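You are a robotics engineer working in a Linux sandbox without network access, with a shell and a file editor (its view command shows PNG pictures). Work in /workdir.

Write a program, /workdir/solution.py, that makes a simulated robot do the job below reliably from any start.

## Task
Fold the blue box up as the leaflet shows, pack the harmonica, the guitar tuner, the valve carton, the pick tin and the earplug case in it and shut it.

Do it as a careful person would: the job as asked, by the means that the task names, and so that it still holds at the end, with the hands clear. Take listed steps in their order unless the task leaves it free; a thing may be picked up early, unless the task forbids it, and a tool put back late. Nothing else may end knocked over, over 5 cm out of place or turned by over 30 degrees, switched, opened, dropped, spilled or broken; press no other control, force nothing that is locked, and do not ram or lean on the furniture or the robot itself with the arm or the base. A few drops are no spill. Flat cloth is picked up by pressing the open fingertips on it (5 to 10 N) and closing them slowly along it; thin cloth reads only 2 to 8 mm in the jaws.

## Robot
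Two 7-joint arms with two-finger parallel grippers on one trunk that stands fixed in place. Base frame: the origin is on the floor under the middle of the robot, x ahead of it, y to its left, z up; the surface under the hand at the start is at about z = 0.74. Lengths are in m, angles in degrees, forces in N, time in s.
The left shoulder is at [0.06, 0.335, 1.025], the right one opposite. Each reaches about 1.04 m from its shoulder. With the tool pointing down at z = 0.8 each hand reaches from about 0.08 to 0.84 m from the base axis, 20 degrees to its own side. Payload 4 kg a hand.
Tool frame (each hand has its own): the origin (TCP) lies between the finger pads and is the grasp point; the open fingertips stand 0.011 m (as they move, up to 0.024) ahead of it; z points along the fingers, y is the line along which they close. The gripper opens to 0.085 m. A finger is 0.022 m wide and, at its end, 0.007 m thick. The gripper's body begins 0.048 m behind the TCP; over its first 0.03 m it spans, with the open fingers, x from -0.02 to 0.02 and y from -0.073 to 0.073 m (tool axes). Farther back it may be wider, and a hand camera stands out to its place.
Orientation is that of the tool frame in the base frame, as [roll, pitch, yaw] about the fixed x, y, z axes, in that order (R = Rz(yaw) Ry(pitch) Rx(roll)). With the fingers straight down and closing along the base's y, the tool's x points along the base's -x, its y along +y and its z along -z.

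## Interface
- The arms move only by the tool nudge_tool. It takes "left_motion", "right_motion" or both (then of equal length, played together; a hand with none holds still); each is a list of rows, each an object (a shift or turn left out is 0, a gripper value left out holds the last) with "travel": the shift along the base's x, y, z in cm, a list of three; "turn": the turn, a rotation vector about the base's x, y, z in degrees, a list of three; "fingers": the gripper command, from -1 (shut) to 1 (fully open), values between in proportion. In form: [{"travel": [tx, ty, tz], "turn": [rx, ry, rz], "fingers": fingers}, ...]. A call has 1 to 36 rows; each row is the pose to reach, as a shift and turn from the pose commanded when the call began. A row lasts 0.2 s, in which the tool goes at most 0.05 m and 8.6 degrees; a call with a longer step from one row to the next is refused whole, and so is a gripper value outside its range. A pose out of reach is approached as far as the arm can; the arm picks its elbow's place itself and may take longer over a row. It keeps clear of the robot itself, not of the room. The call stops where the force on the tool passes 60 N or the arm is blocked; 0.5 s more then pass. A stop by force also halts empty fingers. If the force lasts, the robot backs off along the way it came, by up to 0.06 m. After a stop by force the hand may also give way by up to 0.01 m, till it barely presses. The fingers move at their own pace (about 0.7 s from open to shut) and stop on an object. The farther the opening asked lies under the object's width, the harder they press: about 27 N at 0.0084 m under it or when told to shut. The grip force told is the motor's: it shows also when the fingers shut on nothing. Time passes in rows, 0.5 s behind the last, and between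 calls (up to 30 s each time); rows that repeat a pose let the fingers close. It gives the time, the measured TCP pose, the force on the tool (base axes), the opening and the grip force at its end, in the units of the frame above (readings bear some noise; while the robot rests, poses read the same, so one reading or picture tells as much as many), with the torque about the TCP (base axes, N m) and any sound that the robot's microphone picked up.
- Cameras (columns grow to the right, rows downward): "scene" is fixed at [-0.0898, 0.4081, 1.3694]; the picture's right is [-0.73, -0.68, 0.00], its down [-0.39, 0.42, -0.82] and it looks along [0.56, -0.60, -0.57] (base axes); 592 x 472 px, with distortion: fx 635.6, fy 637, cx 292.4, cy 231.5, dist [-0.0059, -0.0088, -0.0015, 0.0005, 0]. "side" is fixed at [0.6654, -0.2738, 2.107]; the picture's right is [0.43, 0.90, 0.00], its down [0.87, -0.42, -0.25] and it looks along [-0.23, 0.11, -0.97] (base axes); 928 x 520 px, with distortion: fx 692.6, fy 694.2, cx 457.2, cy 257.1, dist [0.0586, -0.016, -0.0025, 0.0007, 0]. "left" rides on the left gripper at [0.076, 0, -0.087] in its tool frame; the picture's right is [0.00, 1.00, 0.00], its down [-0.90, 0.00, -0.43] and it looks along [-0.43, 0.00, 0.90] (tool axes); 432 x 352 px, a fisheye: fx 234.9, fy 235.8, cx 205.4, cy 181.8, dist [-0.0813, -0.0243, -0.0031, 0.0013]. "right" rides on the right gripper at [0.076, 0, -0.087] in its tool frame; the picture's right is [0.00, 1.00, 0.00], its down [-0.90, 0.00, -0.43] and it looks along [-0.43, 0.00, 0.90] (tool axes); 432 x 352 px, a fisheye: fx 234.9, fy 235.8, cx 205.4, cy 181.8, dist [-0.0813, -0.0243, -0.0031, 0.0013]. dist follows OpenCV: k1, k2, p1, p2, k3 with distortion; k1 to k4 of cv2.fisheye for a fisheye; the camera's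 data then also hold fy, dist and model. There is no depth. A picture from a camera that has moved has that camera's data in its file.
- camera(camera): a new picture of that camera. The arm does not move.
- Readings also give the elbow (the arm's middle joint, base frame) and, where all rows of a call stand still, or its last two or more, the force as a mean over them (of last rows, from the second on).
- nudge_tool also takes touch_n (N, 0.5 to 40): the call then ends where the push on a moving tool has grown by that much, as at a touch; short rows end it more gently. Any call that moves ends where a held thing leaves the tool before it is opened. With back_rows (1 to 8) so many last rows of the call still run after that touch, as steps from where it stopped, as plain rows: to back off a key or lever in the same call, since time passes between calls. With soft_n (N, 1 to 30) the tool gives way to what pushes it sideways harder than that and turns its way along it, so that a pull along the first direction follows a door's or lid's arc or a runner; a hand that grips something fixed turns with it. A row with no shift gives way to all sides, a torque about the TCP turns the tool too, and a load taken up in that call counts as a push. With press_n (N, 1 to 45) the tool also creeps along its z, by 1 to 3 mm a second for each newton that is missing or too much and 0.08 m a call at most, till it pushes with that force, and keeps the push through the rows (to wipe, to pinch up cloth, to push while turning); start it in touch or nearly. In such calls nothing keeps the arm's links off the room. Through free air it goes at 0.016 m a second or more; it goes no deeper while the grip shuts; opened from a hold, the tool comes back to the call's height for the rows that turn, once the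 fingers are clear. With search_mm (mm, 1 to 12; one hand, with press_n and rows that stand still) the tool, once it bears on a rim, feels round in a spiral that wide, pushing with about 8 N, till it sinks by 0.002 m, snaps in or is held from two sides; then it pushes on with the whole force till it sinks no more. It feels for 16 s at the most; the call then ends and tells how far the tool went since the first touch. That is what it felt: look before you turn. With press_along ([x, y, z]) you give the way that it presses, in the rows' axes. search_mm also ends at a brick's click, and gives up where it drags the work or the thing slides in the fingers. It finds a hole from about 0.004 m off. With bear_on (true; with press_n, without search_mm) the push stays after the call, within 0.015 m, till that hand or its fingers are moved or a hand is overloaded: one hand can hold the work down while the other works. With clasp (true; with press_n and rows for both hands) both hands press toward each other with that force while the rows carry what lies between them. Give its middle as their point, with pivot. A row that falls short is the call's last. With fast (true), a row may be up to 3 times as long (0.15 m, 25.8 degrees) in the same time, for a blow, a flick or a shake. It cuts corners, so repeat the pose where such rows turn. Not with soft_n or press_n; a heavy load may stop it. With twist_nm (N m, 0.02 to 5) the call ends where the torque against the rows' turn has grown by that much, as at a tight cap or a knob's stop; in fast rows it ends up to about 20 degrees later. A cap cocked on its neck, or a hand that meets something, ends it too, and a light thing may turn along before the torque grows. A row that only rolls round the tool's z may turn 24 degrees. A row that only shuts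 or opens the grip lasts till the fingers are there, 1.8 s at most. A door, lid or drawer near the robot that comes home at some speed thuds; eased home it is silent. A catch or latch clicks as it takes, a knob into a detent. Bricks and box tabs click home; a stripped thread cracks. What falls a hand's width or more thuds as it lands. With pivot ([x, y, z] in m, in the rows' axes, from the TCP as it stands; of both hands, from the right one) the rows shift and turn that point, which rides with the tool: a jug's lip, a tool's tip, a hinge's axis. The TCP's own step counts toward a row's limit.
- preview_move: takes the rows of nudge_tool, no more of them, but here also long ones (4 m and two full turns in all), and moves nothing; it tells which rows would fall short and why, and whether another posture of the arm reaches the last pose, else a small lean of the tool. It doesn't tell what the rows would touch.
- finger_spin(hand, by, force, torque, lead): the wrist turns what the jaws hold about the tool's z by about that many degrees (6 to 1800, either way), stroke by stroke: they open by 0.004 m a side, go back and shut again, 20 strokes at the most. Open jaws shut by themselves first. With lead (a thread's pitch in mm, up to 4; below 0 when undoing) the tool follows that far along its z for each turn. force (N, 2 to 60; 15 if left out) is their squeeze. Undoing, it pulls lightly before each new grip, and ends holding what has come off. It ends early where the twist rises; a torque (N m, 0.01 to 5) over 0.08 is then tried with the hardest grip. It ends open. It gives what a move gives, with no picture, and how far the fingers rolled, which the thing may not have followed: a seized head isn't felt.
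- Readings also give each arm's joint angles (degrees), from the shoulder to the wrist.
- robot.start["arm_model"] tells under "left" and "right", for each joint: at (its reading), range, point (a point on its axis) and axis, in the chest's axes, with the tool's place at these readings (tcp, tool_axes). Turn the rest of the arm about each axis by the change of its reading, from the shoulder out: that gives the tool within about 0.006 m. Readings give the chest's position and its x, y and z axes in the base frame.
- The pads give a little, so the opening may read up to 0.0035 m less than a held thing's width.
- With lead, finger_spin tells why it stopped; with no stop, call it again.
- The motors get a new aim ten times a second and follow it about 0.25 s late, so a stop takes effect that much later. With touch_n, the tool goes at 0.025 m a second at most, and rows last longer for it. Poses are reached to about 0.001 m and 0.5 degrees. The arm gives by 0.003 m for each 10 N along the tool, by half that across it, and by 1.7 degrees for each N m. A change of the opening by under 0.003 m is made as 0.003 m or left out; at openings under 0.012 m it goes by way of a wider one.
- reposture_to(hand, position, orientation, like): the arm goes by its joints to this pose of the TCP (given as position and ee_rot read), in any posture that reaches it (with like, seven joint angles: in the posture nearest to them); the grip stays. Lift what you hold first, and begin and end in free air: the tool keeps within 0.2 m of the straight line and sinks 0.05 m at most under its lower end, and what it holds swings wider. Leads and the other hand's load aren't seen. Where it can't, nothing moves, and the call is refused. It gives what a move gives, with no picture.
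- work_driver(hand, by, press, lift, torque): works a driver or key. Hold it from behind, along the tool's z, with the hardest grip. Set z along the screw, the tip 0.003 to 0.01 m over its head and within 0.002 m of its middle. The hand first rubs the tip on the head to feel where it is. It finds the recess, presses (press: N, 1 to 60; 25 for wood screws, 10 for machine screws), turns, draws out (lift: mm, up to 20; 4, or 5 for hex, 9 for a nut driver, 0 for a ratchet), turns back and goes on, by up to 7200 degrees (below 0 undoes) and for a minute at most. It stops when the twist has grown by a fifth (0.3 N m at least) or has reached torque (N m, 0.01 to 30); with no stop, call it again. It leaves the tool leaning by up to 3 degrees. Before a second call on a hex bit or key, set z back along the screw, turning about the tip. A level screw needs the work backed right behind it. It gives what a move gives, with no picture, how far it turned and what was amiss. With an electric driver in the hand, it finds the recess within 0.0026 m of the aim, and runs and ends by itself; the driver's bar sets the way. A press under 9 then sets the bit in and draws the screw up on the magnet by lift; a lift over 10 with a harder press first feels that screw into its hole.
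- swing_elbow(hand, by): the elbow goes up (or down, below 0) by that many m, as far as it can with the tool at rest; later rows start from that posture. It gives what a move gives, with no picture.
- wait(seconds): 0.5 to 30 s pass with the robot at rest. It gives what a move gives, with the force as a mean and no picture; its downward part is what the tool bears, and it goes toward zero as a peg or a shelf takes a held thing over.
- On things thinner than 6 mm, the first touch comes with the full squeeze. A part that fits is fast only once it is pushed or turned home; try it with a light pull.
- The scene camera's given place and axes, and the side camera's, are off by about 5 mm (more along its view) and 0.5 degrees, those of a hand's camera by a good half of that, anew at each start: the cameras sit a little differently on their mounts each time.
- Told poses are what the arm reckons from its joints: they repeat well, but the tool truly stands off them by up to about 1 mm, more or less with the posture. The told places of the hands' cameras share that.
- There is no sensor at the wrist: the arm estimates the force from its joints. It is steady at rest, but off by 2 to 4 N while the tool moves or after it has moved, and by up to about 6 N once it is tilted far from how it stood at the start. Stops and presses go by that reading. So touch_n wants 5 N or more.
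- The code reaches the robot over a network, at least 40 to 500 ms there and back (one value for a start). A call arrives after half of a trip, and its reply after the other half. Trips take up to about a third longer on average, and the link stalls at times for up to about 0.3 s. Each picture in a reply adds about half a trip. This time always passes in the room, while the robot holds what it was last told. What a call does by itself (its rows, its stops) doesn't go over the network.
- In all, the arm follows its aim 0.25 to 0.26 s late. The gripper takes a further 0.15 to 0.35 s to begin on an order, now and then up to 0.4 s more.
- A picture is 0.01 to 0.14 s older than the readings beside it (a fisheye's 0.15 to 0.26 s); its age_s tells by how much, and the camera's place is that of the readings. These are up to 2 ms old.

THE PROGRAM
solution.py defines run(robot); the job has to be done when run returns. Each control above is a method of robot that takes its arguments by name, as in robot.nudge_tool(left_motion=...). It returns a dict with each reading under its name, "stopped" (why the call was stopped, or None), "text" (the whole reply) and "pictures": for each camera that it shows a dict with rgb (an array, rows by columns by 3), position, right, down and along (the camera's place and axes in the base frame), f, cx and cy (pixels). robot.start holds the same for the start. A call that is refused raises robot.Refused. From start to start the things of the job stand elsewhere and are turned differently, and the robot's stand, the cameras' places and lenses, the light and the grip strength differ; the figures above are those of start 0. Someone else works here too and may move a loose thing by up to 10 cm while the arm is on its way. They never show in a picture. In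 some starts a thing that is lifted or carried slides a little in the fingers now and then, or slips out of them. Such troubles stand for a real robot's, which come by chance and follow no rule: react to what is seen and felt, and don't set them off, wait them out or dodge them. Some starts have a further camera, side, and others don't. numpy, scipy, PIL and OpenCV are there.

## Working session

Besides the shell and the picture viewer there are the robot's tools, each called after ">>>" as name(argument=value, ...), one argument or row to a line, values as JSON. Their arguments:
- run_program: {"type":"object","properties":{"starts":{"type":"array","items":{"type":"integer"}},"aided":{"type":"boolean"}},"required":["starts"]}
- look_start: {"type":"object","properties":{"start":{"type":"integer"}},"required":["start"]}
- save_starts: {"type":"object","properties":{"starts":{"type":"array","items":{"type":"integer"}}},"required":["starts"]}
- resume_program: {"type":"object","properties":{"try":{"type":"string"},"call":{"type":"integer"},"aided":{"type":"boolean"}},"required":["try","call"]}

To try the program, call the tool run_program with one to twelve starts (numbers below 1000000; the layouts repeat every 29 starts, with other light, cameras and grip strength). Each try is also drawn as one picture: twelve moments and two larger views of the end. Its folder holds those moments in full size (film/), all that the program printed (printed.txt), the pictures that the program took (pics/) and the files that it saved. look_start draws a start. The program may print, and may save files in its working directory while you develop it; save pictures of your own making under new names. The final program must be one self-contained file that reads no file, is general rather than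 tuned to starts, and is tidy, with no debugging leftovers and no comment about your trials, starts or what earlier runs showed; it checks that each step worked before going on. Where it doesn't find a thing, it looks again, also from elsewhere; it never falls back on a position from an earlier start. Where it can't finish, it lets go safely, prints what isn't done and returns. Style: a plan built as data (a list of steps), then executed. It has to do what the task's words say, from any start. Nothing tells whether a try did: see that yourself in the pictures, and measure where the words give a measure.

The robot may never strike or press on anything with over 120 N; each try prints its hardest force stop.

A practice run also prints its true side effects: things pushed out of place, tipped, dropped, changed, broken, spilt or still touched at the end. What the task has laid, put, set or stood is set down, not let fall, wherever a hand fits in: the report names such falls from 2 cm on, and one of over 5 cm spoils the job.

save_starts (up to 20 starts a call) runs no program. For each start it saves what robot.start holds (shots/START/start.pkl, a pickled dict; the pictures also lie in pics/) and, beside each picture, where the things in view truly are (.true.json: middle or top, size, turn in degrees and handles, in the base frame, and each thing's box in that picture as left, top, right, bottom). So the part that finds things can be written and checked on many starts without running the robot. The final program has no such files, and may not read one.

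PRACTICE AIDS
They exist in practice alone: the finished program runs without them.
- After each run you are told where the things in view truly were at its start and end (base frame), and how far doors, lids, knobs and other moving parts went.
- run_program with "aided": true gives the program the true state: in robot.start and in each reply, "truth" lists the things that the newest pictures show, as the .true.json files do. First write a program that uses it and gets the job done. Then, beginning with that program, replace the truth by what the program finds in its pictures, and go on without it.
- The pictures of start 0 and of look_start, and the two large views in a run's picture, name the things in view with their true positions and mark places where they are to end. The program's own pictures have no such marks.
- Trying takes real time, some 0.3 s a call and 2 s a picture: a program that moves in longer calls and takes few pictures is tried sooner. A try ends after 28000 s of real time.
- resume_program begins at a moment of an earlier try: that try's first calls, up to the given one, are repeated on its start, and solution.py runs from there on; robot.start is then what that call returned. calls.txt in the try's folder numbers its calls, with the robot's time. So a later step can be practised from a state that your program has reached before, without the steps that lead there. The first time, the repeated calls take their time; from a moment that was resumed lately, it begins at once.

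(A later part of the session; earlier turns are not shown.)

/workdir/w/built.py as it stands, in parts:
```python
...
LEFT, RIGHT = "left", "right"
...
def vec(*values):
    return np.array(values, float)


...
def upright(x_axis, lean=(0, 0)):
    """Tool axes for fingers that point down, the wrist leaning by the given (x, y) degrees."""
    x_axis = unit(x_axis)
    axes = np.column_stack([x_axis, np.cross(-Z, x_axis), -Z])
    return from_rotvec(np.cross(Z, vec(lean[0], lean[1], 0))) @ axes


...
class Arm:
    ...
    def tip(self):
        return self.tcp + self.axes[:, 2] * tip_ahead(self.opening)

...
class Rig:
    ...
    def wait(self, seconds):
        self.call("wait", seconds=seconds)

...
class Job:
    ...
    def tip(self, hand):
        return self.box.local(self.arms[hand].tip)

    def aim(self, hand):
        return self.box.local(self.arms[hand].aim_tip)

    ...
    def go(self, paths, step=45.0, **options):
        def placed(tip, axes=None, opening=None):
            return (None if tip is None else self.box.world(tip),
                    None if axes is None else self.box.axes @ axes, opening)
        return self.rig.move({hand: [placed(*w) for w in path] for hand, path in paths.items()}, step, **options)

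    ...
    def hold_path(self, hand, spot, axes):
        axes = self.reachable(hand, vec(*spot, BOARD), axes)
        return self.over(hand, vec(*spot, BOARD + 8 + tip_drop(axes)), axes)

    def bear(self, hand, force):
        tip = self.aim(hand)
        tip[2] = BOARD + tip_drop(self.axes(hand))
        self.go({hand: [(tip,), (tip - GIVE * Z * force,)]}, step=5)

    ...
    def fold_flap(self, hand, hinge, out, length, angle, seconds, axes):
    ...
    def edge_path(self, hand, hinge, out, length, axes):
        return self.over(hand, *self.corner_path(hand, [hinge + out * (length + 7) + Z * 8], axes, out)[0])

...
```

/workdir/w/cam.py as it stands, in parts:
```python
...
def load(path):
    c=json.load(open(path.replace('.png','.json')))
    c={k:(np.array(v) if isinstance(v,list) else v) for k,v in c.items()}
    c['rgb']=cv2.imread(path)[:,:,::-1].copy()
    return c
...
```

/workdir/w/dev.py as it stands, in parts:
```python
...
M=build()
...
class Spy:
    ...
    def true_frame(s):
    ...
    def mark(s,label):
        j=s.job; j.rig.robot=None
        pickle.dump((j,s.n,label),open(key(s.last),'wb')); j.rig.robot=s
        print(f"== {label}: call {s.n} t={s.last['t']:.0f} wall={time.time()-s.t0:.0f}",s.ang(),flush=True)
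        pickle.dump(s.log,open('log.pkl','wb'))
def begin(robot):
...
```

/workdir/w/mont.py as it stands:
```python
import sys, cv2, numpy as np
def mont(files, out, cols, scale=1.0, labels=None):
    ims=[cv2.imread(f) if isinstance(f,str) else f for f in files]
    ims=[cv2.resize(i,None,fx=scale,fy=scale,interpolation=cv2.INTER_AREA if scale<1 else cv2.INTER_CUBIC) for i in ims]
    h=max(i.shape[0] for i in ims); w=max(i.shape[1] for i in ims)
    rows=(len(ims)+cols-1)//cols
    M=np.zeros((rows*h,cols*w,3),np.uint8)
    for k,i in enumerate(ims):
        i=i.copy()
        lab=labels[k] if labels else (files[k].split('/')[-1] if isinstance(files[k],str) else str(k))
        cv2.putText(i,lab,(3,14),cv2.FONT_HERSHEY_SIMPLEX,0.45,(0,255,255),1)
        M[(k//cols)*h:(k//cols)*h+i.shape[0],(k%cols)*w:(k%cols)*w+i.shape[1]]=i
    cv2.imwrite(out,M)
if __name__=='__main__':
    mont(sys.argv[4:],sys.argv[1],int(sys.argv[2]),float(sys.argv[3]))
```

>>> resume_program(
  try="024_start1",
  call=93,
  aided=true,
)

```text
start 1: the program ran to its end; ended at 312 s after 29 calls; force stops 0; side effects: spares box is still touched; picture: runs/025_start1/film.png
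truly, at the start (base frame, m): blue box middle [0.434, -0.176, 0.741], turned -176.0 degrees; harmonica middle [0.406, 0.305, 0.749], turned 7.0 degrees; blue box inside top [0.434, -0.178, 0.743], turned -176.0 degrees; guitar tuner middle [0.484, 0.14, 0.748], turned -130.0 degrees; valve carton middle [0.27, 0.057, 0.752], turned -149.0 degrees; pick tin middle [0.391, 0.123, 0.749], turned -12.0 degrees; earplug case middle [0.267, 0.257, 0.749], turned -154.0 degrees; orange t-shirt middle [0.615, 0.445, 0.778], its own corners (two of the hem, then the upper outer ends) [[0.603, 0.426, 0.745], [0.612, 0.477, 0.746], [0.585, 0.533, 0.745], [0.676, 0.395, 0.745]], the middle of its top edge [0.608, 0.47, 0.813], 18% lying open; card tray middle [0.615, 0.455, 0.762], turned -90.0 degrees; blue box front wall middle [0.426, -0.068, 0.741], turned to -0.0 degrees (shut 90.0, open 0.0); blue box wall top middle [0.424, -0.038, 0.741], turned to -0.0 degrees (shut 90.0, open 0.0); folded orange t-shirt middle [0.363, 0.49, 0.771], turned -89.0 degrees; blue box inner wall middle [0.422, -0.009, 0.741], turned to -0.0 degrees (shut 90.0, open 0.0); blue box left front ear middle [0.549, -0.06, 0.741], turned to -0.0 degrees (shut 90.0, open 0.0); blue box left side middle [0.557, -0.167, 0.741], turned to 0.0 degrees (shut 90.0, open 0.0); folded orange t-shirt middle [0.373, 0.495, 0.75], turned -91.0 degrees
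truly, at the end (base frame, m): blue box middle [0.439, -0.179, 0.741], turned -177.0 degrees; harmonica middle [0.406, 0.305, 0.749], turned 7.0 degrees; blue box inside top [0.439, -0.18, 0.743], turned -177.0 degrees; guitar tuner middle [0.484, 0.14, 0.748], turned -130.0 degrees; valve carton middle [0.27, 0.057, 0.752], turned -149.0 degrees; pick tin middle [0.391, 0.123, 0.749], turned -12.0 degrees; earplug case middle [0.267, 0.257, 0.749], turned -154.0 degrees; blue box inner wall middle [0.434, -0.09, 0.795], turned to 88.8 degrees (shut 90.0, open 0.0); blue box back wall middle [0.445, -0.287, 0.742], turned to 0.3 degrees (shut 90.0, open 0.0); blue box right back ear middle [0.375, -0.261, 0.769], turned to 88.9 degrees (shut 90.0, open 0.0); blue box left back ear middle [0.512, -0.254, 0.769], turned to 87.6 degrees (shut 90.0, open 0.0); blue box wall top middle [0.433, -0.064, 0.787], turned to 29.0 degrees (shut 90.0, open 0.0); blue box front wall middle [0.434, -0.081, 0.763], turned to 52.5 degrees (shut 90.0, open 0.0); blue box left side middle [0.537, -0.173, 0.768], turned to 87.9 degrees (shut 90.0, open 0.0); blue box right side middle [0.342, -0.184, 0.768], turned to 87.2 degrees (shut 90.0, open 0.0); blue box right front ear middle [0.366, -0.103, 0.769], turned to 86.7 degrees (shut 90.0, open 0.0)
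truly, parts that move: blue box front wall turns from 90 (shut) to 0 (open) degrees: -0 at the start, -0.1 to 90.6 on the way, 52.5 at the end; blue box wall top turns from 90 (shut) to 0 (open) degrees: -0 at the start, -0 to 58.5 on the way, 29 at the end; blue box inner wall turns from 90 (shut) to 0 (open) degrees: -0 at the start, -0 to 153.3 on the way, 88.8 at the end; blue box left front ear turns from 90 (shut) to 0 (open) degrees: -0 at the start, -0 to 90.3 on the way, 90 at the end; blue box left side turns from 90 (shut) to 0 (open) degrees: 0 at the start, 0 to 87.9 on the way, 87.9 at the end; blue box back wall turns from 90 (shut) to 0 (open) degrees: 0.2 at the start, 0.2 to 0.3 on the way, 0.3 at the end; blue box right front ear turns from 90 (shut) to 0 (open) degrees: 88.4 at the start, 86.7 to 90.1 on the way, 86.7 at the end; blue box right back ear turns from 90 (shut) to 0 (open) degrees: 89 at the start, 88.9 to 89 on the way, 88.9 at the end
resumed after front
95  L[  0.2 -97.5  52.4] F[ 1  0 -1] w85.3 box[-0.4  0.2]-0 fw=41 iw=92 lfe=86 ls=87 rfe=88 wt=3
96  L[ -0.  -53.2  69.8] F[ 1 -2 -2] w85.3 box[-0.4  0.2]-0 fw=88 iw=92 lfe=89 ls=87 rfe=89 wt=3
97  L[  0.8 -64.4  52. ] F[ 2 -2  0] w45.1 box[-0.4  0.2]-0 fw=88 iw=92 lfe=89 ls=87 rfe=89 wt=3
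98  L[  0.6 -63.4  48. ] F[ 1 -2  0] w41.6 box[-0.4  0.2]-0 fw=90 iw=95 lfe=90 ls=87 rfe=90 wt=4
99  L[ -0.3 -64.6  42.4] F[ 1 -3  2] w36.3 box[-0.4  0.2]-0 fw=90 iw=110 lfe=90 ls=86 rfe=90 wt=5
100  L[ -0.3 -70.4  36.4] F[ 1 -4  7] w27.9 box[-0.4  0.2]-0 fw=90 iw=130 lfe=90 ls=86 rfe=90 wt=7
101  L[ -0.5 -73.   35.7] F[ 3 -4 13] w24.8 box[-0.4  0.2]-0 fw=90 iw=130 lfe=90 rfe=90 rs=86 wt=15
102  L[ -0.8 -74.5  33.8] F[ 2  1 15] w17.2 box[-0.4  0.2]-0 fw=90 iw=128 lfe=90 rfe=90 rs=87 wt=28
103  box[-0.4  0.2]-0 fw=91 iw=124 lfe=90 rfe=90 rs=88 wt=54
104  box[-0.4  0.2]-0 fw=90 iw=121 lfe=90 rfe=90 rs=88 wt=58
108  L[  0.6 -73.1  30.6] F[0 2 2] w28.3 box[-0.1  0.3]-0 fw=88 iw=110 lfe=89 ls=88 rfe=89 wt=36
109  L[  0.  -77.9  26. ] F[-1  2  0] w10.1 box[-0.1  0.3]-0 fw=91 iw=125 lfe=90 rfe=90 rs=88 wt=52
110  box[-0.1  0.3]-0 fw=90 iw=122 lfe=90 rfe=90 rs=88 wt=58
111  L[  0.5 -72.6  30.9] F[2 3 1] w27.9 box[-0.1  0.3]-0 fw=88 iw=110 lfe=89 rfe=89 rs=88 wt=36
112  L[  0.1 -78.1  27. ] F[2 1 4] w10.1 box[-0.1  0.3]-0 fw=91 iw=125 lfe=90 rfe=90 rs=88 wt=52
113  box[-0.1  0.3]-0 fw=90 iw=122 lfe=90 rfe=90 rs=88 wt=58
114  L[ -0.4 -73.1  30.8] F[-3  2  0] w27.9 box[-0.1  0.3]-0 fw=88 iw=110 lfe=89 rfe=89 rs=88 wt=37
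115  L[  0.9 -77.8  28.7] F[0 0 6] w10.1 box[-0.1  0.3]-0 fw=91 iw=125 lfe=90 rfe=90 rs=89 wt=51
116  box[-0.1  0.3]-0 fw=90 iw=122 lfe=90 rfe=90 rs=89 wt=58
== pinched: call 119 t=307 wall=70 fw=90 iw=121 lfe=90 rfe=90 rs=89 wt=58
120  L[  1.7 -78.5  97.1] F[0 0 1] w39.9 box[0.4 0.3]-0 fw=52 iw=89 ls=88 rfe=87 rs=87 wt=29
== roll: call 122 t=311 wall=79 fw=52 iw=89 ls=88 rfe=87 rs=87 wt=29
```

```bash
cd /workdir; cat > solution.py <<'E'
import sys; sys.path.insert(0,'/workdir/w')
from dev import *
globals().update({k:v for k,v in M.__dict__.items() if not k.startswith('__')})
def run(robot):
    s,j,label=begin(robot); s.skip=('back ear',)
    def look(): s.camera(camera='side'); j.box=s.true_frame()
    look()
    for k in range(5):
        j.go({LEFT:[(j.aim(LEFT)-Z*6,)]},step=3)
    j.rig.wait(2)
    s.camera(camera='scene');s.camera(camera='left'); look(); s.mark('pushed')
    j.go({LEFT:[(None,None,40)]*3+[(j.tip(LEFT)+Z*70,)]}); look(); s.camera(camera='left'); s.mark('roll')
E
python3 w/mont.py w/a.png 2 1.5 $(ls runs/025_start1/pics/*scene.png | tail -1) $(ls runs/025_start1/pics/*left.png | tail -2)
```

```text
(no output)
```

>>> resume_program(
  try="025_start1",
  call=119,
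  aided=true,
)

```text
start 1: the program ran to its end; ended at 321 s after 13 calls; force stops 0; side effects: spares box is still touched; picture: runs/026_start1/film.png
truly, at the start (base frame, m): blue box middle [0.434, -0.176, 0.741], turned -176.0 degrees; harmonica middle [0.406, 0.305, 0.749], turned 7.0 degrees; blue box inside top [0.434, -0.178, 0.743], turned -176.0 degrees; guitar tuner middle [0.484, 0.14, 0.748], turned -130.0 degrees; valve carton middle [0.27, 0.057, 0.752], turned -149.0 degrees; pick tin middle [0.391, 0.123, 0.749], turned -12.0 degrees; earplug case middle [0.267, 0.257, 0.749], turned -154.0 degrees; orange t-shirt middle [0.615, 0.445, 0.778], its own corners (two of the hem, then the upper outer ends) [[0.603, 0.426, 0.745], [0.612, 0.477, 0.746], [0.585, 0.533, 0.745], [0.676, 0.395, 0.745]], the middle of its top edge [0.608, 0.47, 0.813], 18% lying open; card tray middle [0.615, 0.455, 0.762], turned -90.0 degrees; blue box front wall middle [0.426, -0.068, 0.741], turned to -0.0 degrees (shut 90.0, open 0.0); blue box wall top middle [0.424, -0.038, 0.741], turned to -0.0 degrees (shut 90.0, open 0.0); folded orange t-shirt middle [0.363, 0.49, 0.771], turned -89.0 degrees; blue box inner wall middle [0.422, -0.009, 0.741], turned to -0.0 degrees (shut 90.0, open 0.0); blue box left front ear middle [0.549, -0.06, 0.741], turned to -0.0 degrees (shut 90.0, open 0.0); blue box left side middle [0.557, -0.167, 0.741], turned to 0.0 degrees (shut 90.0, open 0.0); folded orange t-shirt middle [0.373, 0.495, 0.75], turned -91.0 degrees
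truly, at the end (base frame, m): blue box middle [0.439, -0.179, 0.741], turned -177.0 degrees; harmonica middle [0.406, 0.305, 0.749], turned 7.0 degrees; blue box inside top [0.44, -0.181, 0.743], turned -177.0 degrees; guitar tuner middle [0.484, 0.14, 0.748], turned -130.0 degrees; valve carton middle [0.27, 0.057, 0.752], turned -149.0 degrees; pick tin middle [0.391, 0.123, 0.749], turned -12.0 degrees; earplug case middle [0.267, 0.257, 0.749], turned -154.0 degrees; blue box inner wall middle [0.435, -0.09, 0.795], turned to 87.6 degrees (shut 90.0, open 0.0); blue box back wall middle [0.445, -0.287, 0.742], turned to 0.3 degrees (shut 90.0, open 0.0); blue box wall top middle [0.433, -0.065, 0.787], turned to 30.2 degrees (shut 90.0, open 0.0); blue box right back ear middle [0.375, -0.261, 0.769], turned to 88.9 degrees (shut 90.0, open 0.0); blue box left back ear middle [0.512, -0.255, 0.769], turned to 87.6 degrees (shut 90.0, open 0.0); blue box front wall middle [0.434, -0.081, 0.763], turned to 52.6 degrees (shut 90.0, open 0.0); blue box left side middle [0.537, -0.174, 0.768], turned to 87.9 degrees (shut 90.0, open 0.0); blue box right side middle [0.342, -0.184, 0.768], turned to 87.3 degrees (shut 90.0, open 0.0); blue box left front ear middle [0.503, -0.095, 0.769], turned to 85.9 degrees (shut 90.0, open 0.0)
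truly, parts that move: blue box front wall turns from 90 (shut) to 0 (open) degrees: -0 at the start, -0 to 90.6 on the way, 52.6 at the end; blue box wall top turns from 90 (shut) to 0 (open) degrees: -0 at the start, -0 to 60.3 on the way, 30.2 at the end; blue box inner wall turns from 90 (shut) to 0 (open) degrees: -0 at the start, -0 to 130 on the way, 87.6 at the end; blue box left front ear turns from 90 (shut) to 0 (open) degrees: -0 at the start, -0 to 90.3 on the way, 85.9 at the end; blue box left side turns from 90 (shut) to 0 (open) degrees: 0 at the start, 0 to 87.9 on the way, 87.9 at the end; blue box back wall turns from 90 (shut) to 0 (open) degrees: 0.3 at the start, 0.3 to 0.3 on the way, 0.3 at the end; blue box right back ear turns from 90 (shut) to 0 (open) degrees: 88.9 at the start, 88.9 to 88.9 on the way, 88.9 at the end; blue box left back ear turns from 90 (shut) to 0 (open) degrees: 87.6 at the start, 87.6 to 87.6 on the way, 87.6 at the end
resumed after pinched
121  L[  1.2 -78.8  28. ] F[ 2 -2 14] w9.2 box[0.4 0.3]-0 fw=90 iw=121 lfe=90 rfe=90 rs=89 wt=58
122  L[  1.2 -78.7  27.9] F[ 5 -6 24] w9.2 box[0.4 0.3]-0 fw=90 iw=121 lfe=90 rfe=90 rs=89 wt=59
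123  L[  1.1 -78.7  27.8] F[ 7 -9 35] w9.2 box[0.4 0.3]-0 fw=90 iw=120 lfe=90 rfe=90 rs=89 wt=59
124  L[  0.3 -78.4  24.2] F[  7 -11  38] w9.2 box[0.4 0.3]-0 fw=90 iw=120 lfe=90 rfe=90 rs=89 wt=60
125  L[ -1.  -78.5  19.1] F[  7 -11  38] w9.2 box[0.4 0.3]-0 fw=90 iw=120 lfe=90 rfe=90 rs=89 wt=60
126  box[0.4 0.3]-0 fw=90 iw=119 lfe=90 rfe=90 rs=89 wt=60
== pushed: call 129 t=316 wall=17 fw=90 iw=119 lfe=90 rfe=90 rs=89 wt=60
130  L[ -1.1 -77.7  89.6] F[0 1 1] w39.9 box[0.4 0.3]-0 fw=53 iw=88 lfe=86 ls=88 rs=87 wt=30
== roll: call 132 t=320 wall=24 fw=53 iw=88 lfe=86 ls=88 rs=87 wt=30
```

View /workdir/w/a.png

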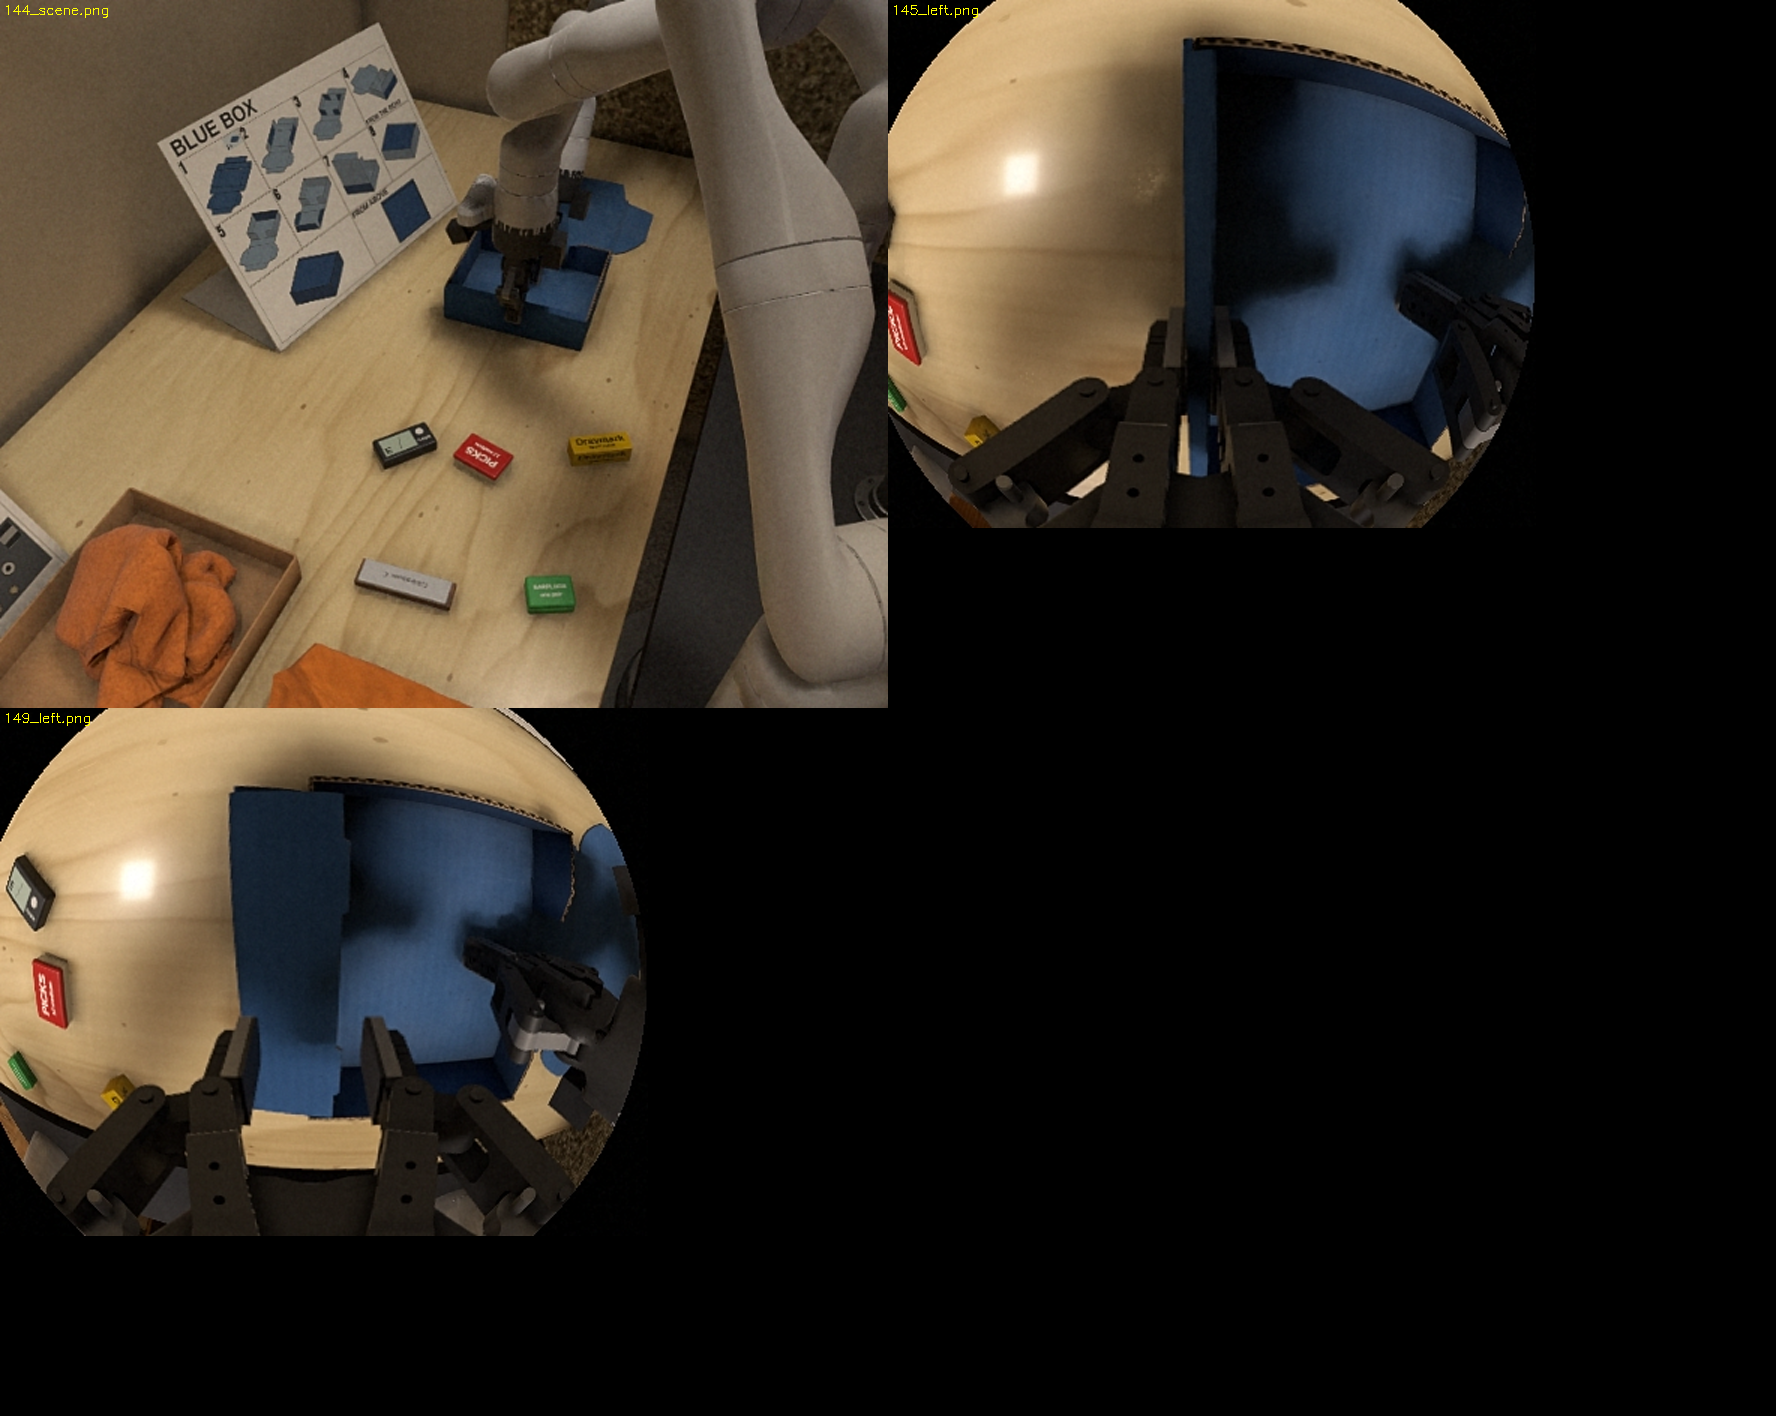

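```bash
cd /workdir; cat > solution.py <<'E'
import sys; sys.path.insert(0,'/workdir/w')
from dev import *
globals().update({k:v for k,v in M.__dict__.items() if not k.startswith('__')})
def run(robot):
    s,j,label=begin(robot); s.skip=('back ear',)
    def look(): s.camera(camera='side'); j.box=s.true_frame()
    look()
    ax=upright(Y,(0,32))
    j.go({RIGHT:[(j.tip(RIGHT)+Z*90,),(vec(68,0,95),ax),(vec(68,-85,72),ax)]})
    for k in range(7):
        j.go({RIGHT:[(j.aim(RIGHT)-Z*4,)],LEFT:[(j.aim(LEFT)-Z*2,)]},step=3)
        if j.rig.sounds: break
    j.rig.wait(2)
    s.camera(camera='scene');s.camera(camera='left'); look(); s.mark('pushed')
    j.go({RIGHT:[(j.tip(RIGHT)+Z*20,),(vec(60,0,120),)]})
    j.go({LEFT:[(None,None,40)]*3+[(j.tip(LEFT)+Z*70,)]}); look(); s.camera(camera='left'); s.mark('roll')
E
```

```text
(no output)
```

>>> resume_program(
  try="025_start1",
  call=119,
  aided=true,
)

```text
start 1: the program ran to its end; ended at 328 s after 17 calls; force stops 0; side effects: none; picture: runs/027_start1/film.png
truly, at the start (base frame, m): blue box middle [0.434, -0.176, 0.741], turned -176.0 degrees; harmonica middle [0.406, 0.305, 0.749], turned 7.0 degrees; blue box inside top [0.434, -0.178, 0.743], turned -176.0 degrees; guitar tuner middle [0.484, 0.14, 0.748], turned -130.0 degrees; valve carton middle [0.27, 0.057, 0.752], turned -149.0 degrees; pick tin middle [0.391, 0.123, 0.749], turned -12.0 degrees; earplug case middle [0.267, 0.257, 0.749], turned -154.0 degrees; orange t-shirt middle [0.615, 0.445, 0.778], its own corners (two of the hem, then the upper outer ends) [[0.603, 0.426, 0.745], [0.612, 0.477, 0.746], [0.585, 0.533, 0.745], [0.676, 0.395, 0.745]], the middle of its top edge [0.608, 0.47, 0.813], 18%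 lying open; card tray middle [0.615, 0.455, 0.762], turned -90.0 degrees; blue box front wall middle [0.426, -0.068, 0.741], turned to -0.0 degrees (shut 90.0, open 0.0); blue box wall top middle [0.424, -0.038, 0.741], turned to -0.0 degrees (shut 90.0, open 0.0); folded orange t-shirt middle [0.363, 0.49, 0.771], turned -89.0 degrees; blue box inner wall middle [0.422, -0.009, 0.741], turned to -0.0 degrees (shut 90.0, open 0.0); blue box left front ear middle [0.549, -0.06, 0.741], turned to -0.0 degrees (shut 90.0, open 0.0); blue box left side middle [0.557, -0.167, 0.741], turned to 0.0 degrees (shut 90.0, open 0.0); folded orange t-shirt middle [0.373, 0.495, 0.75], turned -91.0 degrees
truly, at the end (base frame, m): blue box middle [0.444, -0.179, 0.741], turned -177.0 degrees; harmonica middle [0.406, 0.305, 0.749], turned 7.0 degrees; blue box inside top [0.444, -0.181, 0.743], turned -177.0 degrees; guitar tuner middle [0.484, 0.14, 0.748], turned -130.0 degrees; valve carton middle [0.27, 0.057, 0.752], turned -149.0 degrees; pick tin middle [0.391, 0.123, 0.749], turned -12.0 degrees; earplug case middle [0.267, 0.257, 0.749], turned -154.0 degrees; blue box wall top middle [0.44, -0.101, 0.794], turned to 91.2 degrees (shut 90.0, open 0.0); blue box inner wall middle [0.44, -0.105, 0.768], turned to 88.1 degrees (shut 90.0, open 0.0); blue box front wall middle [0.439, -0.098, 0.768], turned to 89.5 degrees (shut 90.0, open 0.0); blue box right front ear middle [0.372, -0.105, 0.768], turned to 89.6 degrees (shut 90.0, open 0.0); blue box right side middle [0.348, -0.185, 0.768], turned to 89.5 degrees (shut 90.0, open 0.0); blue box right back ear middle [0.381, -0.262, 0.768], turned to 88.8 degrees (shut 90.0, open 0.0); blue box left side middle [0.541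, -0.174, 0.768], turned to 89.5 degrees (shut 90.0, open 0.0); blue box back wall middle [0.45, -0.287, 0.741], turned to 0.0 degrees (shut 90.0, open 0.0); blue box left back ear middle [0.516, -0.255, 0.768], turned to 87.5 degrees (shut 90.0, open 0.0)
truly, parts that move: blue box front wall turns from 90 (shut) to 0 (open) degrees: -0 at the start, -0 to 90.5 on the way, 89.5 at the end; blue box wall top turns from 90 (shut) to 0 (open) degrees: -0 at the start, -0 to 92.7 on the way, 91.2 at the end; blue box inner wall turns from 90 (shut) to 0 (open) degrees: -0 at the start, -0 to 121.4 on the way, 88.1 at the end; blue box left front ear turns from 90 (shut) to 0 (open) degrees: -0 at the start, -0 to 90 on the way, 89.6 at the end; blue box left side turns from 90 (shut) to 0 (open) degrees: 0 at the start, 0 to 89.5 on the way, 89.5 at the end; blue box back wall turns from 90 (shut) to 0 (open) degrees: 0.3 at the start, -1.4 to 0.3 on the way, 0 at the end; blue box right back ear turns from 90 (shut) to 0 (open) degrees: 88.9 at the start, 88.8 to 88.9 on the way, 88.8 at the end; blue box left back ear turns from 90 (shut) to 0 (open) degrees: 87.6 at the start, 87.5 to 87.6 on the way, 87.5 at the end
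resumed after pinched
121  R[ 68.6 -82.7  72.6] F[ 4  3 -1] box[-2.7 -1.5]-0/tilt1 bw=-1 fw=90 iw=121 lfe=90 ls=89 rs=89 wt=59
122  L[ -2.3 -80.1  27.7] F[-1 -4  6] w9.2 R[ 69.  -84.1  69.3] F[7 2 1] box[-3.7 -1.4]-0 fw=90 iw=120 lfe=90 ls=89 rs=89 wt=59
123  L[ -2.6 -78.7  27.8] F[-1  0  8] w9.2 R[ 69.1 -85.3  64.7] F[7 0 1] box[-4.6 -0.3]1 fw=90 iw=120 lfe=90 ls=89 rs=89 wt=59
124  L[ -2.6 -78.8  27.7] F[-2 -1 13] w9.2 R[ 68.9 -85.6  64.2] F[ 8  1 10] box[-4.6 -0.3]1 fw=90 iw=120 lfe=90 ls=89 rs=89 wt=59
125  L[ -2.6 -78.9  27.6] F[ 1 -3 17] w9.2 R[ 69.3 -85.4  63.7] F[ 7  3 17] box[-4.6 -0.3]1 fw=90 iw=120 lfe=90 ls=89 rs=89 wt=60
126  L[ -2.9 -78.9  27.1] F[ 0 -5 18] w9.2 R[ 69.4 -85.1  63.2] F[ 8  6 27] box[-4.6 -0.3]-0/tilt1 bw=-1 fw=90 iw=119 lfe=90 ls=89 rs=89 wt=60
127  L[ -2.9 -79.   26.6] F[ 0 -5 20] w9.2 R[ 69.2 -84.8  62.6] F[ 7  5 39] box[-4.6 -0.3]-0/tilt1 bw=-1 fw=90 iw=117 lfe=90 ls=89 rs=89 wt=63
128  L[ -2.9 -78.9  23.9] F[-2 -6 20] w9.7 R[ 69.1 -83.6  60. ] F[ 9  7 46] box[-4.6 -0.3]-0/tilt1 bw=-1 fw=90 iw=96 lfe=90 ls=89 rs=89 wt=85 heard: click, click
129  box[-3.6 -0.4]-0/tilt1 bw=-1 fw=90 iw=89 lfe=90 ls=89 rs=89 wt=91
== pushed: call 132 t=322 wall=27 bw=-1 fw=90 iw=88 lfe=90 ls=90 rs=90 wt=92
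133  R[ 60.    0.2 119.6] F[ 3 -2 -3] box[-0.5  1.6]-0 fw=90 iw=88 lfe=90 ls=90 rs=90 wt=93
134  L[  0.1 -77.1  93.3] F[0 0 0] w40.3 box[-0.6  0.6]-0 fw=90 iw=88 lfe=90 ls=90 rs=90 wt=91
== roll: call 136 t=327 wall=33 fw=90 iw=88 lfe=90 ls=90 rs=90 wt=91
```

```bash
cd /workdir; cat > solution.py <<'E'
import sys; sys.path.insert(0,'/workdir/w')
from dev import *
globals().update({k:v for k,v in M.__dict__.items() if not k.startswith('__')})
def run(robot):
    s,j,label=begin(robot); s.skip=('ear','side','front wall','inner','wall top')
    def look(): s.camera(camera='side'); j.box=s.true_frame()
    look(); s.verbose=False
    j.go({RIGHT:[(vec(0,330,130),upright(Y))]})
    for hinge,out,hold,ang,ax in ((vec(92,226,0),X,(-25,195),166,upright(-X,(2,0))),(vec(-92,226,0),-X,(25,195),166,upright(-X,(-2,0))),(vec(0,288,0),Y,(0,205),174,upright(Y,(0,2)))):
        s.verbose=False
        j.go({RIGHT:j.edge_path(RIGHT,hinge,out,45,ax)})
        j.go({LEFT:j.hold_path(LEFT,hold,upright(-X,(0,-28)))})
        j.bear(LEFT,40); s.verbose=True
        j.fold_flap(RIGHT,hinge,out,44.5,ang,25,ax); 
        s.verbose=False
        j.go({LEFT:[(j.tip(LEFT)+Z*20,),(j.tip(LEFT)+vec(0,-60,110),)]})
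        look(); s.mark('wing')
    s.camera(camera='scene')
E
```

```text
(no output)
```

>>> resume_program(
  try="027_start1",
  call=136,
  aided=true,
)

```text
start 1: the program ran to its end; ended at 490 s after 56 calls; force stops 0; side effects: none; picture: runs/028_start1/film.png
truly, at the start (base frame, m): blue box middle [0.434, -0.176, 0.741], turned -176.0 degrees; harmonica middle [0.406, 0.305, 0.749], turned 7.0 degrees; blue box inside top [0.434, -0.178, 0.743], turned -176.0 degrees; guitar tuner middle [0.484, 0.14, 0.748], turned -130.0 degrees; valve carton middle [0.27, 0.057, 0.752], turned -149.0 degrees; pick tin middle [0.391, 0.123, 0.749], turned -12.0 degrees; earplug case middle [0.267, 0.257, 0.749], turned -154.0 degrees; orange t-shirt middle [0.615, 0.445, 0.778], its own corners (two of the hem, then the upper outer ends) [[0.603, 0.426, 0.745], [0.612, 0.477, 0.746], [0.585, 0.533, 0.745], [0.676, 0.395, 0.745]], the middle of its top edge [0.608, 0.47, 0.813], 18% lying open; card tray middle [0.615, 0.455, 0.762], turned -90.0 degrees; blue box front wall middle [0.426, -0.068, 0.741], turned to -0.0 degrees (shut 90.0, open 0.0); blue box wall top middle [0.424, -0.038, 0.741], turned to -0.0 degrees (shut 90.0, open 0.0); folded orange t-shirt middle [0.363, 0.49, 0.771], turned -89.0 degrees; blue box inner wall middle [0.422, -0.009, 0.741], turned to -0.0 degrees (shut 90.0, open 0.0); blue box left front ear middle [0.549, -0.06, 0.741], turned to -0.0 degrees (shut 90.0, open 0.0); blue box left side middle [0.557, -0.167, 0.741], turned to 0.0 degrees (shut 90.0, open 0.0); folded orange t-shirt middle [0.373, 0.495, 0.75], turned -91.0 degrees
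truly, at the end (base frame, m): blue box middle [0.449, -0.186, 0.742], turned -177.0 degrees; harmonica middle [0.406, 0.305, 0.749], turned 7.0 degrees; blue box inside top [0.449, -0.188, 0.743], turned -177.0 degrees; guitar tuner middle [0.484, 0.14, 0.748], turned -130.0 degrees; valve carton middle [0.27, 0.057, 0.752], turned -149.0 degrees; pick tin middle [0.391, 0.123, 0.749], turned -12.0 degrees; earplug case middle [0.267, 0.257, 0.749], turned -154.0 degrees; blue box lid flap middle [0.462, -0.468, 0.763], turned to 103.7 degrees (shut 90.0, open 0.0); blue box lid middle [0.459, -0.397, 0.741], turned to 0.0 degrees (shut 90.0, open 0.0); blue box back wall middle [0.454, -0.294, 0.742], turned to -0.0 degrees (shut 90.0, open 0.0); blue box left back ear middle [0.52, -0.262, 0.768], turned to 87.4 degrees (shut 90.0, open 0.0); blue box right back ear middle [0.385, -0.268, 0.768], turned to 88.7 degrees (shut 90.0, open 0.0); blue box right lid wing middle [0.346, -0.405, 0.742], turned to 0.8 degrees (shut 90.0, open 0.0); blue box left lid wing middle [0.571, -0.395, 0.742], turned to 0.1 degrees (shut 90.0, open 0.0); blue box left side middle [0.546, -0.181, 0.768], turned to 89.4 degrees (shut 90.0, open 0.0); blue box right side middle [0.352, -0.19, 0.768], turned to 89.4 degrees (shut 90.0, open 0.0)
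truly, parts that move: blue box front wall turns from 90 (shut) to 0 (open) degrees: -0 at the start, -0 to 90.5 on the way, 89.5 at the end; blue box wall top turns from 90 (shut) to 0 (open) degrees: -0 at the start, -0 to 92.7 on the way, 91.2 at the end; blue box inner wall turns from 90 (shut) to 0 (open) degrees: -0 at the start, -0 to 121.4 on the way, 88.1 at the end; blue box left front ear turns from 90 (shut) to 0 (open) degrees: -0 at the start, -0 to 90 on the way, 89.6 at the end; blue box left side turns from 90 (shut) to 0 (open) degrees: 0 at the start, 0 to 89.5 on the way, 89.4 at the end; blue box back wall turns from 90 (shut) to 0 (open) degrees: 0.3 at the start, -1.4 to 0.3 on the way, -0 at the end; blue box right back ear turns from 90 (shut) to 0 (open) degrees: 88.9 at the start, 88.7 to 88.9 on the way, 88.7 at the end; blue box left back ear turns from 90 (shut) to 0 (open) degrees: 87.6 at the start, 87.4 to 87.6 on the way, 87.4 at the end
resumed after roll
142  R[154.9 224.7   3.9] F[ 2 -1 -2] box[-0.9  1.7]-0 
143  R[155.1 225.1  -0. ] F[ 2 -3  9] box[-0.9  1.7]-0 
144  R[145.8 225.2  -0.3] F[13 -1 10] box[-2.8  2.8]-0 
145  R[144.1 225.4  -0.4] F[14  1 13] box[-4.8  2.9]-0 
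146  R[128.5 225.7  23.9] F[ 2 -4 -1] box[-6.8  3. ]-0 
147  R[145.1 225.   23.9] F[ 2 -3  0] box[-6.8  3. ]-0 
148  R[155.2 225.6   3.8] F[ 0 -2  0] box[-6.8  3. ]-0 
149  R[154.7 225.9  -0.1] F[-1 -4  9] box[-6.8  3. ]-0 
150  R[144.9 225.1  -0.3] F[ 7 -3 11] box[-6.8  3. ]-0 
151  R[122.7 225.5  31.4] F[ 0 -1  0] box[-6.8  3. ]-0 rlw=1
152  R[ 72.  225.1   8.1] F[ 0 -2  0] box[-6.8  3. ]-0 rlw=1
153  box[-6.8  3. ]-0 rlw=1
154  R[123.2 225.9  55.4] F[ 2 -2  1] box[-6.8  3. ]-0 rlw=1
== wing: call 156 t=384 wall=51 rlw=1
160  R[-154.4  225.3    3.3] F[ 0 -3  0] box[-1.1  2.2]-0 rlw=1
161  R[-154.   224.9   -0.2] F[ 1 -2  4] box[-1.1  2.2]-0 rlw=1
162  R[-145.3  226.2   -0.7] F[-14  -3   2] box[0.9 3.1]-0 rlw=1
163  R[-129.4  225.5   20.8] F[ 1 -3  1] box[3.  3.9]-0 rlw=1
164  R[-145.   225.3   20.7] F[ 0 -2  1] box[3.  3.9]-0 rlw=1
165  R[-153.4  225.6    3.5] F[ 2 -3  0] box[3.  3.9]-0 rlw=1
166  R[-153.2  225.8   -0.3] F[ 4 -3  6] box[3.  3.9]-0 rlw=1
167  R[-143.9  225.4   -0.5] F[-3 -2  5] box[3.  3.9]-0 rlw=1
168  R[-142.   225.4   -0.4] F[-4 -2  5] box[3.  3.9]-0 rlw=1
169  R[-121.   225.6   30.2] F[ 1 -3  0] box[3.1 4.9]-0 rlw=1
170  R[-70.  225.8   8.2] F[ 0 -3 -1] box[3.1 4.9]-0 rlw=1
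171  box[3.1 4.9]-0 rlw=1
172  R[-122.5  225.3   55.3] F[ 1  0 -1] box[3.1 4.9]-0 rlw=1
== wing: call 174 t=436 wall=99 rlw=1
178  R[  0.3 349.9   4. ] F[-1 -3  1] box[-0.6  1.7]0 rlw=1
179  R[  0.2 349.9  -0.3] F[ 2 -4  7] box[-0.6  1.7]0 rlw=1
180  R[ -0.  343.6  -0.3] F[ 1 12  4] box[-0.7  0.7]0 rlw=1
181  R[ -0.1 335.7  24.9] F[0 9 3] box[-1.7 -0.3]0 lf=34 rlw=1
182  R[  0.3 350.4  25.1] F[ 2 -3  1] box[-1.7  0.7]0 lf=12 rlw=1
183  R[  0.6 350.1   3.6] F[ 1 -4 -1] box[-1.7  0.7]0 lf=12 rlw=1
184  R[  0.6 350.3  -0.2] F[ 3 -2  6] box[-1.7  0.7]0 lf=12 rlw=1
185  R[ -0.1 342.9  -0.4] F[4 5 5] box[-1.7  0.7]0 lf=12 rlw=1
186  R[ -0.2 321.6  30.7] F[0 0 0] box[-1.7  0.7]0 lf=61 rlw=1
187  R[ -0.2 266.4   6.4] F[-1 -2  6] box[-1.7  0.7]0 lf=172 rlw=1
188  box[-1.7  0.7]0 lf=172 rlw=1
189  R[  0.2 318.5  55.1] F[ 1 -2  1] box[-1.7  0.7]0 lf=104 rlw=1
== wing: call 191 t=489 wall=160 lf=104 rlw=1
```

```bash
cd /workdir; cat > w/lg.py <<'E'
import pickle,sys,glob,numpy as np
np.set_printoptions(precision=1,suppress=True,linewidth=200)
d=sorted(glob.glob('/workdir/runs/%s*'%sys.argv[1]))[-1]
L=pickle.load(open(d+'/log.pkl','rb'))
for i,(n,kw,o,aim) in enumerate(L[int(sys.argv[2]):int(sys.argv[3])]):
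    print(i+int(sys.argv[2]),n[:5],*[f"{h[0]} {np.array(o[h+'_position'])*1000} {np.array(o[h+'_force'])} {np.round(o[h+'_ee_rot'])}" for h in ('left','right')])
E
python3 w/lg.py 028 0 10; python3 w/lg.py 028 17 24;python3 w/lg.py 028 33 38
```

```text
0 nudge l [ 438.8 -101.5  855.3] [ 0.3 -0.1  0.7] [180.   0.   3.] r [ 463.9 -509.   894.2] [1.1 2.2 0.5] [180.   0. -87.]
1 nudge l [ 438.8 -101.5  855.3] [ 0.2  0.1 -0.2] [180.   0.   3.] r [ 301.1 -414.1  772.3] [-0.9  1.4 -0.5] [-179.   -2.    3.]
2 nudge l [ 480.5 -361.6  775. ] [-1.2  0.  -0.6] [152.   0.   3.] r [ 301.3 -414.3  772.7] [-1.4  1.8 -0.8] [-179.   -2.    3.]
3 nudge l [ 481.6 -363.5  763.8] [-3.3  4.2 15.2] [151.  -0.   3.] r [ 301. -414.  773.] [-1.3  1.9 -0.8] [-179.   -2.    3.]
4 nudge l [ 481.7 -363.5  763.8] [-3.2  4.2 15.1] [151.  -0.   3.] r [ 301.8 -413.3  768.1] [-2.2  0.8 -1.6] [-179.   -2.    3.]
5 nudge l [ 481.7 -363.5  763.8] [-3.1  3.9 15. ] [151.  -0.   3.] r [ 301.6 -413.6  764.2] [-2.2  3.2  9.1] [-179.   -2.    3.]
6 nudge l [ 482.9 -364.1  763.8] [-0.6  1.8 13.8] [151.  -0.   3.] r [ 311.4 -413.2  763.9] [-13.1  -0.2  10.3] [-179.   -1.    3.]
7 nudge l [ 484.7 -364.3  763.7] [ 1.   0.5 13.1] [151.  -0.   3.] r [ 313.2 -413.2  763.8] [-14.1  -1.7  13.1] [-179.   -1.    3.]
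8 nudge l [ 486.4 -364.2  763.6] [ 2.8  0.  11.5] [151.  -1.   4.] r [ 328.2 -412.2  788.1] [-1.8  3.6 -1.3] [180.  -2.   3.]
9 nudge l [ 486.4 -364.2  763.6] [ 2.6 -0.4 11.4] [151.  -1.   4.] r [ 311.6 -412.5  788.1] [-2.3  2.6 -0.4] [180.  -2.   3.]
17 nudge l [ 482.6 -305.5  873.3] [-1.  -0.4 -0.2] [152.   0.   3.] r [ 333.6 -412.3  819.2] [-1.6  2.7  1.9] [180.  -2.   3.]
18 nudge l [ 482.8 -305.8  873.7] [-0.3 -0.3  0. ] [152.   0.   3.] r [ 618.5 -396.5  772.3] [-1.6  2.4 -1.7] [-180.    2.    3.]
19 nudge l [ 436.9 -365.7  774.2] [-0.9  0.2 -1.5] [152.   0.   3.] r [ 618.5 -396.8  772.6] [-0.9  2.9 -1.7] [-180.    2.    3.]
20 nudge l [ 437.4 -369.   763.7] [-3.7  4.5 15.4] [151.  -0.   3.] r [ 618.3 -396.4  773. ] [-0.8  2.9 -1.6] [-180.    2.    3.]
21 nudge l [ 437.4 -369.   763.7] [-3.6  4.4 15.6] [151.  -0.   3.] r [ 618.4 -396.3  767.5] [0.3 3.  0.2] [-180.    2.    3.]
22 nudge l [ 437.4 -369.   763.7] [-3.6  4.1 15.3] [151.  -0.   3.] r [ 618. -396.  764.] [-1.4  2.1  4.3] [-180.    2.    4.]
23 nudge l [ 435.7 -370.3  763.6] [-5.5  3.  14.8] [151.  -0.   3.] r [ 608.8 -397.7  763.5] [13.4  3.5  2.4] [180.   1.   4.]
33 nudge l [ 433.8 -372.1  763.6] [-6.  -0.6 14.8] [151.   0.   3.] r [ 586.6 -398.3  819.5] [-0.7  0.3 -0.6] [-180.    2.    4.]
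34 nudge l [ 430.2 -313.   872.9] [-1.7 -0.1  0.7] [152.   0.   3.] r [ 586.6 -398.8  819.1] [-0.5  0.3  0. ] [-180.    2.    3.]
35 nudge l [ 430.  -313.3  873.7] [-0.9 -1.2  1. ] [152.   0.   3.] r [ 463.  -537.   772.3] [0.8 2.4 0.7] [180.   2. -87.]
36 nudge l [ 457.  -379.1  775. ] [-1.6  0.3 -0.5] [152.   0.   2.] r [ 463.1 -537.   772.6] [-0.3  2.3 -0.9] [-180.    2.  -87.]
37 nudge l [ 458.2 -381.5  763.8] [-2.4  5.5 16.1] [151.  -0.   2.] r [ 462.8 -536.5  772.8] [-0.5  2.3 -0.9] [-180.    2.  -87.]
```

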